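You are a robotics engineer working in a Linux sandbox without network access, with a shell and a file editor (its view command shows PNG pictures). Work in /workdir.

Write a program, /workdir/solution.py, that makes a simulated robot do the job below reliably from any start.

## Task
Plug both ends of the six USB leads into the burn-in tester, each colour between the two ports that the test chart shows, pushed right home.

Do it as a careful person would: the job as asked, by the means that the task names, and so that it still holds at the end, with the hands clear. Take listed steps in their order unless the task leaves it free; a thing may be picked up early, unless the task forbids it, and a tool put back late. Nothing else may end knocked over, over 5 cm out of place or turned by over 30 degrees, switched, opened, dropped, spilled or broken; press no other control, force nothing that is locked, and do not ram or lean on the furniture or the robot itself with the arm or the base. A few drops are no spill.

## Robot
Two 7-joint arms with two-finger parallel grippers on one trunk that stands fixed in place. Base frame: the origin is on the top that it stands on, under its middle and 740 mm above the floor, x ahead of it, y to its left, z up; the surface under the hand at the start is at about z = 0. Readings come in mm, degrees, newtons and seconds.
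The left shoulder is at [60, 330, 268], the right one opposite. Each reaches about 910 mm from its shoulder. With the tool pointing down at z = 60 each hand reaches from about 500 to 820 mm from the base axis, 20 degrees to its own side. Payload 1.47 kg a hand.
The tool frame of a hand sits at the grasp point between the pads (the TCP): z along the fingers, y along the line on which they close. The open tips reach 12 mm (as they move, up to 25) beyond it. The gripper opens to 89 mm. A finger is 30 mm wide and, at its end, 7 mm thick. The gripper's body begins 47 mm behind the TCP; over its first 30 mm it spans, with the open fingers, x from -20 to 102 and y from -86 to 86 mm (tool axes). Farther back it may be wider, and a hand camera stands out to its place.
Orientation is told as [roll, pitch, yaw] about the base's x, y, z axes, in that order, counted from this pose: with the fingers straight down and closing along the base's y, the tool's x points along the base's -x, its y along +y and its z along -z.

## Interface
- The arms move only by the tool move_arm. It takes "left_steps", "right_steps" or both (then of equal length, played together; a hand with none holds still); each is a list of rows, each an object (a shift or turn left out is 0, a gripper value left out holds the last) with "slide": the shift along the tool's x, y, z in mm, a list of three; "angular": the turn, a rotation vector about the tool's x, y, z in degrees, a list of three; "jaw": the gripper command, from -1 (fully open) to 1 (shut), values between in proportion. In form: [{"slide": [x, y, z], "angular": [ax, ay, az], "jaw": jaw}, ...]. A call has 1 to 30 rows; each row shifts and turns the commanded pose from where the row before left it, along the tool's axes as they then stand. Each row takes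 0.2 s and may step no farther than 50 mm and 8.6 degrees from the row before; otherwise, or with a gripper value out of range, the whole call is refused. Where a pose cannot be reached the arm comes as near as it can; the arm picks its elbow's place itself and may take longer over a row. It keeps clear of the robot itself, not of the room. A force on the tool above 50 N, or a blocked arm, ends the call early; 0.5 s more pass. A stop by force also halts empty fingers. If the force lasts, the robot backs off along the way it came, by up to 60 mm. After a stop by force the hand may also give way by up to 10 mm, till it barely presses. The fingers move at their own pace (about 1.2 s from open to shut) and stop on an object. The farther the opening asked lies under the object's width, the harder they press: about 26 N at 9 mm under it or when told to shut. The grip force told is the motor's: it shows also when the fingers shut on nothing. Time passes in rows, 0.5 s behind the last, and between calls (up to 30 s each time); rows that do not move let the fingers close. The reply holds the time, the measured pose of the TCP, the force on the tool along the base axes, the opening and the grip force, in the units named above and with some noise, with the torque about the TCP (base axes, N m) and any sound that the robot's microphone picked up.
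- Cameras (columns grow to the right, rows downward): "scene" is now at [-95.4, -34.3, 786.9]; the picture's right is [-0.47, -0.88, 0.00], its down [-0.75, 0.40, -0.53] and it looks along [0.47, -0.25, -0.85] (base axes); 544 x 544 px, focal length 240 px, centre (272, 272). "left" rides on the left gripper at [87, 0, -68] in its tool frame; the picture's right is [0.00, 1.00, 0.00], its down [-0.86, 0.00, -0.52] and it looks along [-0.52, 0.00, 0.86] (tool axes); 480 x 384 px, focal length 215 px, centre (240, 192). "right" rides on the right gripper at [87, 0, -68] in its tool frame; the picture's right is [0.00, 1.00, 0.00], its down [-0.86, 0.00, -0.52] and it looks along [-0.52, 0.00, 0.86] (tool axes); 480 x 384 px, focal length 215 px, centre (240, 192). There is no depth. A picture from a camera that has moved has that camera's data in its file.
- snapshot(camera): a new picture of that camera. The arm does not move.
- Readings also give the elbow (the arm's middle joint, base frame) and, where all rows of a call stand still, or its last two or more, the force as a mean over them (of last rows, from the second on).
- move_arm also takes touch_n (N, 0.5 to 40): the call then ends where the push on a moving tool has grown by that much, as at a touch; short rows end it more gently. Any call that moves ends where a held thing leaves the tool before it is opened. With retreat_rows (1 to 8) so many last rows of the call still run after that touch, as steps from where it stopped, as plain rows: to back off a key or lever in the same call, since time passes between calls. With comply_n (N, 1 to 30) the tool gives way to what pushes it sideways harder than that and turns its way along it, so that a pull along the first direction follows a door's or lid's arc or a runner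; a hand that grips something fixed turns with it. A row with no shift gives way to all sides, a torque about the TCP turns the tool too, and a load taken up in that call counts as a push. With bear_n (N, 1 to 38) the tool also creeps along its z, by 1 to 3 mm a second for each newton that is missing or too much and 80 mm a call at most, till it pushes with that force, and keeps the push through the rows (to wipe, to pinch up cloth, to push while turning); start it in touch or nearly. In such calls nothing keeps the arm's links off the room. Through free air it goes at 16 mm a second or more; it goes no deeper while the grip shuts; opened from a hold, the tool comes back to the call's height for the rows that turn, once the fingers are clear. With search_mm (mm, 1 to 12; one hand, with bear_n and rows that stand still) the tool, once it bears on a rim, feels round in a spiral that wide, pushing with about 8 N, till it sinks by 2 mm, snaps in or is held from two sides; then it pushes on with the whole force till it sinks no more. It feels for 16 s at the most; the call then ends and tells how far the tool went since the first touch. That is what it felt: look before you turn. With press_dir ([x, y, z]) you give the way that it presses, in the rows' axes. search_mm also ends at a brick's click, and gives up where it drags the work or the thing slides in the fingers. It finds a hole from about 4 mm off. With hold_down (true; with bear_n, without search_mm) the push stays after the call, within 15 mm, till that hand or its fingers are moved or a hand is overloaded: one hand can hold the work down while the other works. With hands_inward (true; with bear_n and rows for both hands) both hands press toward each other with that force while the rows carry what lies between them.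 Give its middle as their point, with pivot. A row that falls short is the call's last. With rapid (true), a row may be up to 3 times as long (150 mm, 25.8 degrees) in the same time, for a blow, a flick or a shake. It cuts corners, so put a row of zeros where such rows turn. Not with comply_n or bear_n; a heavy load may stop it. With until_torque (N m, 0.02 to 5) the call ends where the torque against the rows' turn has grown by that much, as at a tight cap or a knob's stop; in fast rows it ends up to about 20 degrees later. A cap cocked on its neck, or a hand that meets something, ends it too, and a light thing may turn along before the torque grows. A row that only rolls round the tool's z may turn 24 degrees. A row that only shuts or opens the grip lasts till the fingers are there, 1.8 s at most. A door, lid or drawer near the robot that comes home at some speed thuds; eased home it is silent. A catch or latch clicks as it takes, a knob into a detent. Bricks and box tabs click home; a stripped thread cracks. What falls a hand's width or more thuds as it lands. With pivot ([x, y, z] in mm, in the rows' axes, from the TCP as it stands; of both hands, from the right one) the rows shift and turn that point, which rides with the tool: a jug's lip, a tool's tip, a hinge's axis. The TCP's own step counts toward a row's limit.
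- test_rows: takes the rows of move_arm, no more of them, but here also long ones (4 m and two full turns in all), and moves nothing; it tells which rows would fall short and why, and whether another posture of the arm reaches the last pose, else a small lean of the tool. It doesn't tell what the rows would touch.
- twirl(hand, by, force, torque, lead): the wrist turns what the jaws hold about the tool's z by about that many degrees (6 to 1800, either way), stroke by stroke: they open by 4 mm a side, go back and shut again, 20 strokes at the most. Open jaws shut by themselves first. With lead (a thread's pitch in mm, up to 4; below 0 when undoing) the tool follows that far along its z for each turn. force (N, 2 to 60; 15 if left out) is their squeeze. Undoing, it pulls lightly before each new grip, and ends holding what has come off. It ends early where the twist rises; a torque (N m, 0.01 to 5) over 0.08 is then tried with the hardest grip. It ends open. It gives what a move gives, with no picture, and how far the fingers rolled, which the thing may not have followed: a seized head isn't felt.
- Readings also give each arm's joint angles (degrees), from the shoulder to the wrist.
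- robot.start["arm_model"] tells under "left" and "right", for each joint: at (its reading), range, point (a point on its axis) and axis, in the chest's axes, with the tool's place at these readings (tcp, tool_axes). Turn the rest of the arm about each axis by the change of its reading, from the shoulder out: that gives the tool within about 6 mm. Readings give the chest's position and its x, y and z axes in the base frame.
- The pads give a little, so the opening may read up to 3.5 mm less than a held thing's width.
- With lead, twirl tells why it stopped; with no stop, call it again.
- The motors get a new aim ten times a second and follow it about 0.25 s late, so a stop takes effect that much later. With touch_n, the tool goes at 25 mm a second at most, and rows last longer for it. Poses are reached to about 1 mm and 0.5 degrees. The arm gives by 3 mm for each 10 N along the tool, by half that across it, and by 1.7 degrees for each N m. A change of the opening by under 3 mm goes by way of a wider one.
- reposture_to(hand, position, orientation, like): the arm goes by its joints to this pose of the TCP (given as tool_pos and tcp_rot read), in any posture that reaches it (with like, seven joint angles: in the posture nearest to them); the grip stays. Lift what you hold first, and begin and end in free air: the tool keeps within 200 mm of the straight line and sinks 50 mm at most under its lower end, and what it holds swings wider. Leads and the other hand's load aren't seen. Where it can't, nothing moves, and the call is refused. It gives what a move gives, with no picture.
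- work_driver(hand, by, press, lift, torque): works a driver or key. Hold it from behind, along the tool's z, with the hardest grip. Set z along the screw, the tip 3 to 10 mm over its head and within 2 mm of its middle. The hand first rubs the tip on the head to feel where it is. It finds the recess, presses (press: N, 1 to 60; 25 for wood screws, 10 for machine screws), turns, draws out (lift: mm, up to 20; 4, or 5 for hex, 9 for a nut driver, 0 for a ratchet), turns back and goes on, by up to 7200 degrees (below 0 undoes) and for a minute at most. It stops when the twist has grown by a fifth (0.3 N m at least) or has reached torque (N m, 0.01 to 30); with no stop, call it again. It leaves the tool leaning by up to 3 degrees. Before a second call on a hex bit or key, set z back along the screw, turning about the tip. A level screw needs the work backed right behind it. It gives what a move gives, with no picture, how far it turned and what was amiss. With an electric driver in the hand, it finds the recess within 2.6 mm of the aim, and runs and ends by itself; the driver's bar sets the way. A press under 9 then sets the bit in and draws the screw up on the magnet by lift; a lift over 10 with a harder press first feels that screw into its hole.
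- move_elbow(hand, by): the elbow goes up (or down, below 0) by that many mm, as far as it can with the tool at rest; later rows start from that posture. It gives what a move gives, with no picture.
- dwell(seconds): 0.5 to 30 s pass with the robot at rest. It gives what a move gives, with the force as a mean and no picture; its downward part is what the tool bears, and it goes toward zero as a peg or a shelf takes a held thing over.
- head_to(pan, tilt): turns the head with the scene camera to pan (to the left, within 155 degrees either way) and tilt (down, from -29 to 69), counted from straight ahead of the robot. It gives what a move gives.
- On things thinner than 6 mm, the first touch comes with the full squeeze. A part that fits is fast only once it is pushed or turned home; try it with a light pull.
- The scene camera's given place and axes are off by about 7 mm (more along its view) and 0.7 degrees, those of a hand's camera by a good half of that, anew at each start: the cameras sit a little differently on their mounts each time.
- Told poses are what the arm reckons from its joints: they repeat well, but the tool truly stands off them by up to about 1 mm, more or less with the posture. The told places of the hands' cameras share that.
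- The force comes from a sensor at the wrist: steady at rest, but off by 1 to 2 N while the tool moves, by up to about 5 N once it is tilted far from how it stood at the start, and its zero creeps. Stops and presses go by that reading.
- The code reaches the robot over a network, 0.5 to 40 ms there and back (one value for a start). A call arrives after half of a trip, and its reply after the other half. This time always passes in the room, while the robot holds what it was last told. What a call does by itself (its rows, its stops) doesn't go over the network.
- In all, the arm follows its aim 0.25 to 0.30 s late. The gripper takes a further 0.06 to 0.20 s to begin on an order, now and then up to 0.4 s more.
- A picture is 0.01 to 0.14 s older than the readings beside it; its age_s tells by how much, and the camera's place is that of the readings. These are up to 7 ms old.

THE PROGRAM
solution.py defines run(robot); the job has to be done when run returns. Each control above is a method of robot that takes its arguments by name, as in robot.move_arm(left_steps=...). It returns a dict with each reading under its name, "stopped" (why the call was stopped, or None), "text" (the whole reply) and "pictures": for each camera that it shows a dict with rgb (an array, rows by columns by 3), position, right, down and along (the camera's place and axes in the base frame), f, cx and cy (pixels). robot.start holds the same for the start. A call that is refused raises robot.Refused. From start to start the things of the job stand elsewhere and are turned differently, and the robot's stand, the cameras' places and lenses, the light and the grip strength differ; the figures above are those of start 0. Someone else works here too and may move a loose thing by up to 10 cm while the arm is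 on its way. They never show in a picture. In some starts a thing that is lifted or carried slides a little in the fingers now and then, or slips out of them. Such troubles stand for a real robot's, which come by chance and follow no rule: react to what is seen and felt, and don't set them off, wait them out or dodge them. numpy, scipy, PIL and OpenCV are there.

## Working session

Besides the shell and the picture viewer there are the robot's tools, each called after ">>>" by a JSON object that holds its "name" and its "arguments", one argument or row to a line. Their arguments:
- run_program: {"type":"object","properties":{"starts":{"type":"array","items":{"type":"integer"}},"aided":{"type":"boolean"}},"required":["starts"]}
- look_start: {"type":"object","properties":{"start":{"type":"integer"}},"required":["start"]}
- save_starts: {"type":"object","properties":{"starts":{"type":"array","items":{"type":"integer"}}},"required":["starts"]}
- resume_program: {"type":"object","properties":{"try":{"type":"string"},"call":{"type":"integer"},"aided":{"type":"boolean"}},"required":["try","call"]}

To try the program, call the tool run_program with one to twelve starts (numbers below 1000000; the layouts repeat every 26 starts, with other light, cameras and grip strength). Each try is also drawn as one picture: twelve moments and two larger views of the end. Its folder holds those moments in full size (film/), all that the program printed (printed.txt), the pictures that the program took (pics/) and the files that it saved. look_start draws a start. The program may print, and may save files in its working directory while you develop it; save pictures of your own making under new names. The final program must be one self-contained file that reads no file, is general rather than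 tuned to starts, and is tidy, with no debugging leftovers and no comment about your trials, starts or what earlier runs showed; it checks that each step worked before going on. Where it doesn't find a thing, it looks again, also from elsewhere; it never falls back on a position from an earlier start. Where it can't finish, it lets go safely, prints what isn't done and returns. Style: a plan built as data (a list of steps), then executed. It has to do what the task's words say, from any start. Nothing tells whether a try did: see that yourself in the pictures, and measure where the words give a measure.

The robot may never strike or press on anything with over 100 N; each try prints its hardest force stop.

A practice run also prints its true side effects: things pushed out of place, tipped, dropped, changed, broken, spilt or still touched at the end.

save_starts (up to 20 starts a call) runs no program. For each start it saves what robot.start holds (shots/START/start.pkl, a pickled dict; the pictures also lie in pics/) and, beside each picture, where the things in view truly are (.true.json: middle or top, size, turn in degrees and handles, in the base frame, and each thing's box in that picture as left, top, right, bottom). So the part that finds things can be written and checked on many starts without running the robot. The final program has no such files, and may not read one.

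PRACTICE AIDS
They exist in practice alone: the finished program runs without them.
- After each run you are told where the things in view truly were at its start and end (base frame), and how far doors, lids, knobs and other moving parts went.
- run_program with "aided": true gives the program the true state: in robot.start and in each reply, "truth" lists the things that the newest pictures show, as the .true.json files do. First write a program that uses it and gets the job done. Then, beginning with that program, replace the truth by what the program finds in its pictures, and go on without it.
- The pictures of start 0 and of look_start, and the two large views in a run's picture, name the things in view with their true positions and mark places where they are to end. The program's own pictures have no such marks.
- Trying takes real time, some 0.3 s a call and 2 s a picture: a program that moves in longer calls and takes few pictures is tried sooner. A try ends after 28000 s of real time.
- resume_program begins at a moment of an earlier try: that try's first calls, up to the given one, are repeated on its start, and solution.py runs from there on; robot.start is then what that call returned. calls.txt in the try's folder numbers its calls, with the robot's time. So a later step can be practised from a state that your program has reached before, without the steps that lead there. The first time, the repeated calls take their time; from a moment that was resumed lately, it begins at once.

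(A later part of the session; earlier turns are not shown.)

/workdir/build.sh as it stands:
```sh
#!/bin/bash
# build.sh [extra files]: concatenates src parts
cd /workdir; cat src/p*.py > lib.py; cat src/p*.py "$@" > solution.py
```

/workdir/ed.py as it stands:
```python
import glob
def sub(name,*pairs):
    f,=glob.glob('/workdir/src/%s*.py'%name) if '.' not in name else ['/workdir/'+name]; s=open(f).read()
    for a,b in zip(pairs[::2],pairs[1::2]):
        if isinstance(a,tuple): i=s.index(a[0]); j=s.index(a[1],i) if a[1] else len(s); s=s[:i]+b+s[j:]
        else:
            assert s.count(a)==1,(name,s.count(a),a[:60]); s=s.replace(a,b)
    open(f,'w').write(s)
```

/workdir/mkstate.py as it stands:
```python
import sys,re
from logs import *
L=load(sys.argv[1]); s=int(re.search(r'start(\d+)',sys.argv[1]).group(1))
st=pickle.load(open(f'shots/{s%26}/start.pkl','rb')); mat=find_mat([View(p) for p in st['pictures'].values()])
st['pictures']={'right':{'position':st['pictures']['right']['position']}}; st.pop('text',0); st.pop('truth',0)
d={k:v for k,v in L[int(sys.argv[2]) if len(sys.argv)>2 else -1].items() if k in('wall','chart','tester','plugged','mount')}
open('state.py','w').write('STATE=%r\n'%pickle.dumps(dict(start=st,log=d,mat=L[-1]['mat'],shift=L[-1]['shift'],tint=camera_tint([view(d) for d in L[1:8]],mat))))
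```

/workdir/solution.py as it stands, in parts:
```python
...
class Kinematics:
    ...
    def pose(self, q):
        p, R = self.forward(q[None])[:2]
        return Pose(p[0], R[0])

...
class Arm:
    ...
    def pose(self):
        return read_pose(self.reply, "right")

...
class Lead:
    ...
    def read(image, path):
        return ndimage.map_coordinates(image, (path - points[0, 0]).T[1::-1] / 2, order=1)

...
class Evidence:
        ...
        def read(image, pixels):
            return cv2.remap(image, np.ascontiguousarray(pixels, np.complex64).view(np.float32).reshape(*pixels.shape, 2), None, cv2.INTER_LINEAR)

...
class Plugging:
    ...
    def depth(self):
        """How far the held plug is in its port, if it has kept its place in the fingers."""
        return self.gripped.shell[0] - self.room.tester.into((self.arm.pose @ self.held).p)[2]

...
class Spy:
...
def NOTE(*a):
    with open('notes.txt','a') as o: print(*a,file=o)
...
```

```bash
cd /workdir; sed -n 125,210p src/p1_base.py; cat src/p4_tester.py src/p5_room.py; grep -n '"""\|#' src/p6b_plugs.py
```

```text
    def inverse(self):
        return Pose(-self.p @ self.R, self.R.T)

    def shifted(self, by):
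        return Pose(self.p + by, self.R)

    def nudged(self, six):
        """Shifted (mm) and turned (degrees) along its own axes."""
        return self @ Pose(six[:3], Rotation.from_rotvec(np.radians(six[3:])).as_matrix())

    def gap(self, other):
        """Distance (mm) and angle (degrees) to another pose."""
        return float(norm(other.p - self.p)), float(np.degrees(norm(rotvec(self.R.T @ other.R))))

    def part_way(self, other, part):
        return Pose(self.p + part * (other.p - self.p), self.R @ Rotation.from_rotvec(part * rotvec(self.R.T @ other.R)).as_matrix())

    def steps_to(self, other, mm, degrees):
        """Evenly spaced poses on the straight way to another pose, ending with it."""
        far, angle = self.gap(other)
        count = max(1, int(np.ceil(max(far / mm, angle / degrees))))
        return [self.part_way(other, k / count) for k in range(1, count)] + [other]


def subdivide(start, waypoints, mm, degrees):
    poses = [start]
    for pose in waypoints:
        poses += poses[-1].steps_to(pose, mm, degrees)
    return poses[1:]


def hand_axes(facing, lean=0.0):
    """Tool axes with the camera's side, and the tips by `lean` degrees, toward the heading `facing`."""
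    return turn(Z, facing) @ turn(Y, -lean) @ np.diag([1.0, -1.0, -1.0])


def sight(target, distance, facing, slant, aside=0.0):
    """A tool pose whose camera sees a target clear of the fingers, slanting from the vertical toward `facing`."""
    axes = hand_axes(facing, slant + 15)
    return Pose(target - distance * hand_axes(facing, slant)[:, 2] + axes @ (aside * Y - CAMERA_PLACE), axes)


class View:
    """A picture with the pose of its camera (x right, y down, z along the sight)."""

    def __init__(self, picture, shift=np.zeros(3), mount=np.zeros(6)):
        self.rgb = np.asarray(picture["rgb"], np.float32)
        self.f, self.centre = picture["f"], np.array([picture["cx"], picture["cy"]]) - 0.5
        axes = np.column_stack([picture["right"], picture["down"], picture["along"]])
        self.told = Pose(picture["position"] + shift, Rotation.from_matrix(axes).as_matrix())
        self.pose = self.told.nudged(mount)
        self.free = np.ones(self.rgb.shape[:2], np.float32)    # 0 where the hand hides the scene

    def project(self, points):
        local = self.pose.into(points)
        return self.centre + self.f * local[..., :2] / np.maximum(local[..., 2:], 1.0)

    def ray(self, pixels):
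        flat = (np.asarray(pixels, float) - self.centre) / self.f
        return unit(np.concatenate([flat, np.ones_like(flat[..., :1])], -1) @ self.pose.R.T)

    def at_height(self, pixels, z):
        ray = self.ray(pixels)
        return self.pose.p + ray * (z - self.pose.p[2]) / np.minimum(ray[..., 2:], -1e-3)

    def sample(self, points, image=None):
        """The picture's (or a like-sized image's) values at a 2-D array of points."""
        pixels = np.clip(self.project(points), -99, 9999).astype(np.float32)
        return cv2.remap(self.rgb if image is None else image, pixels, None, cv2.INTER_LINEAR)

    def shows(self, points):
        return self.sample(points, self.free) > 0.99


def grid(xs, ys, z=0.0):
    """Points laid out as an image: columns along xs, rows along ys."""
    x, y = np.meshgrid(xs, ys)
    return np.dstack([x, y, np.full_like(x, z, dtype=float)])


# ---------------------------------------------------------------- seeing the tester, the chart and the bench

# The strokes of the tester's labels, about each label's middle.
GLYPHS = {
    "1": ([(-4.5, 4.8), (0.3, 7.3), (0.3, -7)], [(-4.2, -7.1), (4.8, -7.1)]),
    "2": ([(-4.2, 4.7), (-2.7, 7), (0, 7.6), (3, 6.8), (4, 4.2), (2.7, 1.2), (-3, -3.5), (-4.7, -7), (4.7, -7)],),
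    "3": ([(-4.2, 5), (-2.5, 7.2), (0, 7.6), (3, 6.8), (3.8, 4.2), (2.5, 1.5), (-0.8, 0.4), (2.8, -0.7), (4.2, -3.5),
           (3, -6.5), (0, -7.3), (-3, -6.6), (-4.5, -4.3)],),
    "4": ([(2.5, -7), (2.5, 7.3), (1.6, 7.3), (-5.3, -3.5), (5.5, -3.5)],),
    "5": ([(4, 7.4), (-3.6, 7.4), (-4.1, 0.8), (0.5, 1.8), (3.5, 0.5), (4.5, -2.5), (3.3, -6.2), (0, -7.3), (-3, -6.6), (-4.3, -4.6)],),
    "6": ([(3.8, 5.5), (2.5, 7.2), (0, 7.6), (-3, 6), (-4.3, 1), (-4, -4), (-2.3, -6.7), (0, -7.3), (3, -6.2), (4.2, -2.8),
           (3.2, 0.5), (0.3, 1.6), (-3.8, -0.8)],),
    "A": ([(-5.8, -7), (-0.1, 7.3), (1.2, 7.3), (6.8, -7)], [(-3.5, -2.7), (4.5, -2.7)]),
    "B": ([(-5.2, 0.3), (3, 0.3), (5.3, 2), (5.7, 4.5), (4.5, 6.7), (2, 7.5), (-5.2, 7.5), (-5.2, -7.1), (3, -7.1), (5.7, -6),
           (6.6, -3.4), (5.6, -0.8), (3, 0.3)],),
    "C": ([(6.3, 4.8), (4.2, 7), (0.7, 7.7), (-3, 6.7), (-5.5, 3.8), (-6.2, 0), (-5.5, -3.6), (-3, -6.4), (0.7, -7.3),
           (4.3, -6.5), (6.6, -4)],),
    "D": ([(-5.5, 7.4), (-5.5, -7.1), (0.5, -7.1), (3.8, -6), (5.9, -3.3), (6.5, 0.2), (5.9, 3.6), (3.8, 6.3), (0.5, 7.4), (-5.5, 7.4)],),
    "E": ([(5.5, 7.4), (-5, 7.4), (-5, -7.1), (6, -7.1)], [(-5, 0.3), (4.8, 0.3)]),
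    "F": ([(5.2, 7.4), (-4.5, 7.4), (-4.5, -7)], [(-4.5, -0.6), (4.9, -0.6)]),
}
LABEL_ROW = 45.0


def face_grid(scale, margin=0.0):
    """Points of the tester's top, `scale` to the mm."""
    half = TESTER_SIZE[:2] / 2 + margin
    return grid(np.arange(-half[0], half[0] + 1e-6, 1 / scale), np.arange(-half[1], half[1] + 1e-6, 1 / scale))


def draw_face(scale, blur):
    """The ink on the tester's top, on `face_grid(scale)`."""
    fine = 8
    ink = np.zeros((int(TESTER_SIZE[1]) * fine + 1, int(TESTER_SIZE[0]) * fine + 1), np.uint8)

    def pixels(points):
        return np.round((np.array(points) + TESTER_SIZE[:2] / 2) * fine).astype(np.int32)

    for kind in (WIDE, SLIM):
        half = np.array(kind.shell[1:]) / 2 + 0.6
        for u, label in zip(PORT_COLUMNS, kind.labels):
            strokes = [pixels(np.array(stroke) + (u, np.sign(kind.row) * LABEL_ROW)) for stroke in GLYPHS[label]]
            cv2.polylines(ink, strokes, False, 255, int(3.1 * fine))
            cv2.rectangle(ink, pixels((u, kind.row) - half).tolist(), pixels((u, kind.row) + half).tolist(), 255, -1)
    every = int(round(fine / scale))
    return np.ascontiguousarray(cv2.GaussianBlur(ink.astype(np.float32) / 255, (0, 0), blur * fine)[::every, ::every])


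COARSE_FACE, FINE_FACE = draw_face(0.5, 2.0), draw_face(2, 0.6)


def inkiness(rgb, size):
    """0 on a plain ground and toward 1 on dark marks narrower than `size` pixels."""
    light = rgb.max(2)
    ground = cv2.morphologyEx(cv2.blur(light, (3, 3)), cv2.MORPH_CLOSE, np.ones((size, size), np.uint8))
    return np.clip(1 - (light + 8) / (ground + 8), 0, 1)


def peak(scores):
    """The best score and its column and row, to a fraction of a pixel."""
    _, best, _, (c, r) = cv2.minMaxLoc(scores)
    place = np.array([c, r], float)
    if 0 < c < scores.shape[1] - 1 and 0 < r < scores.shape[0] - 1:
        for axis, (a, b) in enumerate(((scores[r, c - 1], scores[r, c + 1]), (scores[r - 1, c], scores[r + 1, c]))):
            place[axis] += 0.5 * (b - a) / max(2 * best - a - b, 1e-6)
    return best, place


def search_tester(view, centre, reach, headings):
    """The tester's rough pose within reach of a place, and how well it matches (0 to 1)."""
    span = np.arange(-reach - 130, reach + 130.1, 2.0)
    points = grid(span + centre[0], span + centre[1], TESTER_SIZE[2])
    ink = cv2.GaussianBlur(inkiness(view.sample(points), 7) * cv2.erode(view.sample(points, view.free), np.ones((5, 5))), (0, 0), 0.8)
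    middle, found = (len(span) - 1) / 2, []
    for angle in headings:
        turned = cv2.warpAffine(ink, cv2.getRotationMatrix2D((middle, middle), float(angle), 1), ink.shape)
        turned[::7, ::7] += 0.05    # keeps blank stretches from matching by chance
        score, place = peak(cv2.matchTemplate(turned, COARSE_FACE, cv2.TM_CCOEFF_NORMED))
        offset = turn(Z, angle) @ np.r_[(place - middle) * 2 + TESTER_SIZE[:2] / 2, 0]
        found.append((Pose(offset + (centre[0], centre[1], TESTER_SIZE[2]), turn(Z, angle)), score))
    return max(found, key=lambda pair: pair[1])


def match_marks(view, tester, reach):
    """Labels and ports found within reach of where they should be: their places on the tester and their pixels."""
    scale, margin = 2, 12
    points = tester.out(face_grid(scale, margin))
    ink, shown = inkiness(view.sample(points), 19), view.shows(points)
    places, pixels = [], []
    for u in PORT_COLUMNS:
        for v, half_u, half_v in ((LABEL_ROW, 11, 11), (-LABEL_ROW, 11, 11), (WIDE.row, 10, 6), (SLIM.row, 9, 5)):
            c, r = int((u - half_u + 120) * scale), int((v - half_v + 60) * scale)
            w, h, spare = 2 * half_u * scale + 1, 2 * half_v * scale + 1, reach * scale
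            c1, r1 = c + margin * scale, r + margin * scale
            if not shown[r1:r1 + h, c1:c1 + w].all():
                continue
            window = ink[r1 - spare:r1 + h + spare, c1 - spare:c1 + w + spare]
            score, place = peak(cv2.matchTemplate(window, FINE_FACE[r:r + h, c:c + w], cv2.TM_CCOEFF_NORMED))
            if score > (0.78 if half_v > 10 else 0.88) and np.abs(place - spare).max() < spare and window.max() > 0.3:
                places.append((u, v, 0.0))
                pixels.append(view.project(tester.out(np.r_[(u, v) + (place - spare) / scale, 0])))
    return np.reshape(places, (-1, 3)), np.reshape(pixels, (-1, 2))


def fit_tester(views, tester, mount=None, felt=None):
    """Refines the tester's pose on its marks, and the camera's mount with it if one is given.

    Its top is made to pass through the point `felt`. Gives the pose, the mount and the number of marks that agree.
    """
    free_mount, agree = mount is not None, 0
    for reach in (8, 3):
        marks = [match_marks(view, tester, reach) for view in views]
        if sum(len(places) for places, _ in marks) < 4:
            return tester, mount, 0

        def posed(x):
            pose = tester.nudged(x[:6])
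            return pose if felt is None else pose.shifted(pose.into(felt)[2] * Z)

        def misses(x):
            pose = posed(x)
            if free_mount:
                for view in views:
                    view.pose = view.told.nudged(x[6:])
            return np.concatenate([view.project(pose.out(places)) - pixels for view, (places, pixels) in zip(views, marks)])

        def residuals(x):
            pose = tester.nudged(x[:6])
            upright = np.r_[(pose.p[2] - TESTER_SIZE[2] - 0.3) / 0.8, pose.R[:2, 2] / 0.006]
            return np.r_[misses(x).ravel() / 0.3, upright, x[6:] / np.repeat([4.0, 0.5], 3)[:len(x) - 6]]

        x = least_squares(residuals, np.r_[np.zeros(6), mount if free_mount else []], loss="soft_l1", f_scale=1.5).x
        agree = int((norm(misses(x)) < 1.2).sum())
        tester, mount = posed(x), x[6:] if free_mount else None
    return tester, mount, agree


def find_mat(views):
    """The middle of the grey work mat, from the edges that it and the green mat make with the wooden bench."""
    step, (depth, width) = 3.0, MAT_SIZE / 2
    xs, ys = np.arange(-150, 900, step), np.arange(-1100, 900, step)
    x, y, _ = np.moveaxis(grid(np.arange(-210, 210.1, step), np.arange(-600, 600.1, step)), -1, 0)
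    wood = (y > -width - 54) & ~((np.abs(x) < depth) & ((np.abs(y) < width) | (y > width + 22)))
    pattern, scores = np.gradient(cv2.GaussianBlur(wood.astype(np.float32), (0, 0), 1.5)), 0
    for view in views:
        rgb = view.sample(grid(xs, ys)) + 10
        shown = cv2.erode(view.sample(grid(xs, ys), view.free), np.ones((7, 7)))
        warmth = cv2.GaussianBlur(np.log(rgb[..., 0] / rgb[..., 2]), (0, 0), 1)
        for slope, wanted in zip(np.gradient(warmth), pattern):
            scores = scores + cv2.matchTemplate(np.clip(slope, -0.15, 0.15) * shown, wanted, cv2.TM_CCORR)
    column, row = peak(scores)[1]
    return np.array([xs[0] + 210 + column * step, ys[0] + 600 + row * step, 0.0])


CHART_COLUMNS = (np.arange(6) - 2.5) * 61.0
CHART_ROWS = {WIDE: (244.0, 221.5), SLIM: (134.0, 155.0)}    # heights of a row's labels and of its coloured blocks


def chart_pose(foot, angle=0.0):
    return Pose(foot, turn(Z, angle - 90) @ turn(X, 90 - CHART_LEAN))


def find_chart(view, near):
    """The chart's pose, from its two rows of labels, and how well they match (0 to 1)."""
    ink = np.zeros((640, 1440), np.uint8)
    for kind, (height, _) in CHART_ROWS.items():
        for u, label in zip(CHART_COLUMNS, kind.labels):
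            strokes = [np.int32((np.array(stroke) * 1.22 + (u + 180, height - 106)) * 4) for stroke in GLYPHS[label]]
            cv2.polylines(ink, strokes, False, 255, 15)
    ink = cv2.GaussianBlur(ink.astype(np.float32), (0, 0), 6)[::8, ::8]
    rows = np.flatnonzero(ink.max(1) > 20)
    points, found = grid(np.arange(-300, 300, 2.0), 106 + 2.0 * rows), []
    for back in np.arange(-60, 61, 2.0):
        for angle in np.arange(-8, 8.1, 1.0):
            pose = chart_pose(near + back * X, angle)
            light = view.sample(pose.out(points)).max(2) + 10
            score, (column, _) = peak(cv2.matchTemplate(-light / cv2.blur(light, (31, 1)), ink[rows], cv2.TM_CCOEFF_NORMED))
            found.append((pose.shifted(pose.R[:, 0] * (2 * column - 120)), score))
    return max(found, key=lambda pair: pair[1])


def read_chart(view, chart):
    """For each colour and kind of plug the column of its port, or None if the picture leaves a doubt."""
    inks = np.log([(1.5, 0.38, 0.36), (1.6, 1.3, 0.45), (0.38, 0.9, 0.48), (0.38, 0.62, 1.1), (1.6, 1.5, 1.45), (0.33, 0.32, 0.32)])
    ports = {}
    for kind, (label_height, height) in CHART_ROWS.items():
        patch = grid(np.arange(-5, 5.1), np.arange(-1.5, 1.6))
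        blocks = [chart.out(patch + (u, height, 0)) for u in CHART_COLUMNS]
        grounds = [chart.out(patch + (u + 24, label_height, 0)) for u in CHART_COLUMNS]
        if not all(view.shows(points).all() for points in blocks + grounds):
            return None
        seen = np.log([view.sample(a).mean((0, 1)) / view.sample(b).mean((0, 1)) + 0.05 for a, b in zip(blocks, grounds)])
        unlike = norm(inks[:, None] - seen)
        columns = linear_sum_assignment(unlike)[1]
        if (unlike.argmin(0)[columns] != np.arange(6)).any():
            return None
        ports.update({(colour, kind): int(column) for colour, column in zip(COLOURS, columns)})
    return ports


1:# ---------------------------------------------------------------- seeing a plug
2:# A plug's pose has its origin where the shell leaves the body, x toward the tip and y across the width.
5:    """Points along a box's edges, with the normals of the two faces that meet there."""
22:        self.radii = np.float32(np.r_[self.on_body, np.repeat([3.0, 2.8, 2.6, 2.4], 2)])    # of the edges and the tail
31:    """A picture prepared for judging poses of a plug of one colour."""
34:        self.view, self.like, self.contrast = view, like, contrast    # the contrast that makes half an edge
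39:        """For each pose, how well its edges and its colour agree with the picture, about 0 to 1."""
71:    """Those of a block of points (planes, rows, columns) that the pictures show inside a plug-sized spot."""
83:    """The height of the lowest corner for poses of a plug."""
89:    """Improves poses by ever finer random trials; a stage is (poses kept, rounds, mm, pixels). Gives the best and its merit."""
116:    """A function that judges poses of a plug by those pictures that show it. `flatness` is the bonus for lying flat."""
127:    """A plug with the middle of its body near one of some spots: its pose, z upward, and its merit."""
137:    """The wide plug that hangs about plumb near an expected pose: its pose and its merit."""
```

```bash
cd /workdir; export OMP_NUM_THREADS=1 OPENBLAS_NUM_THREADS=1; python - <<'E'
from ed import sub
sub('p7',"tester, self.arm.mount, agree2 = fit","tester, self.arm.mount, _ = fit","        NOTE('agree', len(views), agree, agree2)\n","")
sub('p3',"except self.robot.Refused as e:\n            NOTE('refused', str(e)[:60], np.degrees(self.posture).round(), np.degrees(q).round(), self.pose.p.round(), pose.p.round())\n","except self.robot.Refused:\n")
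E
cat > final.sh <<'E'
#!/bin/bash
# writes the tidy solution.py
cd /workdir; cat src/p*.py | grep -v -e '^ *NOTE(' -e 'TAG\[0\]' -e 'Spy(robot)' -e 'first = self.depth()' | sed -e 's/"\[:130\], robot.n)/")/' > solution.py
python - <<'P'
import ast,re,builtins
s=open('/workdir/solution.py').read(); t=ast.parse(s)
names=[n.name for n in ast.walk(t) if isinstance(n,(ast.FunctionDef,ast.ClassDef))]+[x.id for n in t.body if isinstance(n,ast.Assign) for g in n.targets for x in ast.walk(g) if isinstance(x,ast.Name)]+[a.asname or a.name for n in t.body if isinstance(n,(ast.Import,ast.ImportFrom)) for a in n.names]
used={n.id for n in ast.walk(t) if isinstance(n,ast.Name) and isinstance(n.ctx,ast.Load)}|{n.attr for n in ast.walk(t) if isinstance(n,ast.Attribute) and isinstance(n.ctx,ast.Load)}
names+=[n.attr for n in ast.walk(t) if isinstance(n,ast.Attribute) and isinstance(n.ctx,ast.Store)]
print('unused',sorted({n for n in names if n not in used and not n.startswith('__')}))
for f in ast.walk(t):
    if isinstance(f,ast.FunctionDef):
        st={n.id for n in ast.walk(f) if isinstance(n,ast.Name) and isinstance(n.ctx,ast.Store)}|{a.arg for a in f.args.args}
        ld={n.id for n in ast.walk(f) if isinstance(n,ast.Name) and isinstance(n.ctx,ast.Load)}
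        if st-ld-{'_','self'}: print('unused in',f.name,st-ld-{'_','self'})
bound={n.id for n in ast.walk(t) if isinstance(n,ast.Name) and isinstance(n.ctx,ast.Store)}|{n.arg for n in ast.walk(t) if isinstance(n,ast.arg)}|set(names)|set(dir(builtins))|{n.name for n in ast.walk(t) if isinstance(n,ast.ExceptHandler)}
print('undefined',{n.id for n in ast.walk(t) if isinstance(n,ast.Name)}-bound,'lines',s.count('\n'),'longest',max(map(len,s.splitlines())))
P
E
chmod +x final.sh; ./final.sh; awk 'length>150' solution.py | cut -c1-60
```

```text
unused ['CABLE_LENGTH', 'at_height']
undefined set() lines 2470 longest 162
            q = np.radians([(0, 10, bend, 140, roll, 30 if a
        pose, merit = climb(plug_merit(evidence, kind, 0.1),
    return places[..., 2] + np.minimum(-rise[..., 0] * kind.
    pose, best = climb(merit, WIDE, places.repeat(len(turns)
                    views += self.photograph([sight(known.p,
            yield Approach(grip.shifted(70 * Z), [([grip, gr
        lanes = [self.bench.mat + y * Y + np.outer(np.arange
```

```bash
cd /workdir; export OMP_NUM_THREADS=1 OPENBLAS_NUM_THREADS=1; python - <<'E'
from ed import sub
sub('p1',"CABLE_LENGTH = 240.0\n","",("    def at_height","    def sample"),"")
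E
./final.sh; ./build.sh harness.py; timeout 500 python t_mock.py 6 12 13 14 16 18 20 21 2>&1 | cut -c1-260
```

```text
unused []
undefined set() lines 2465 longest 162
6 [cpu 34 t 924 gap 13] red bla whi:drag(i14,tilt0,140,-20) whi yel gre:drag(i1,tilt0,160,-40) gre blu:drag(i56,tilt6,80,180) blu
12 [cpu 52 t 964 gap 11] red:TILT(-41,-28)20/20/-15 red whi yel:drag(i47,tilt0,120,-40) yel:drag(i14,tilt0,0,-60) yel blu:drag(i0,tilt25,100,-40) blu bla:TILT(6,56)20/20/-15 bla gre put:SLIDE(34,-28)20/20/-15
13 [cpu 26 t 940 gap 13] yel:drag(i0,tilt25,80,0) yel bla whi gre blu red:TILT(38,-103)20/20/-30 red put:SLIDE(-38,102)20/20/-30
14 [cpu 31 t 1029 gap 13] whi yel gre blu:drag(i14,tilt6,80,80) blu bla:TILT(15,89)4/20/-15 bla red:TILT(-31,-177)4/4/-15 red put:SLIDE(16,92)20/4/-15
16 [cpu 25 t 892 gap 13] red whi yel:drag(i8,tilt0,60,0) yel gre blu bla:TILT(13,101)20/20/-15 bla put:SLIDE(-13,-101)20/20/-15
18 [cpu 35 t 890 gap 13] yel:drag(i11,tilt25,100,-100) yel red lead: pick it up: the arm has no room for it 163
whi blu:drag(i1,tilt0,80,20) blu gre bla:TILT(-37,118)20/20/-15 bla put:TILT(37,-118)20/20/-15 Not done: the red lead is not plugged in at both ends.
20 [cpu 25 t 938 gap 13] yel whi:drag(i1,tilt0,60,-100) whi bla gre blu red:TILT(-43,-134)42/4/-15 red put:SLIDE(42,132)42/4/-15
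21 [cpu 29 t 770 gap 13] red bla:drag(i5,tilt25,60,-80) bla yel whi gre blu:drag(i1,tilt7,0,80) blu
```

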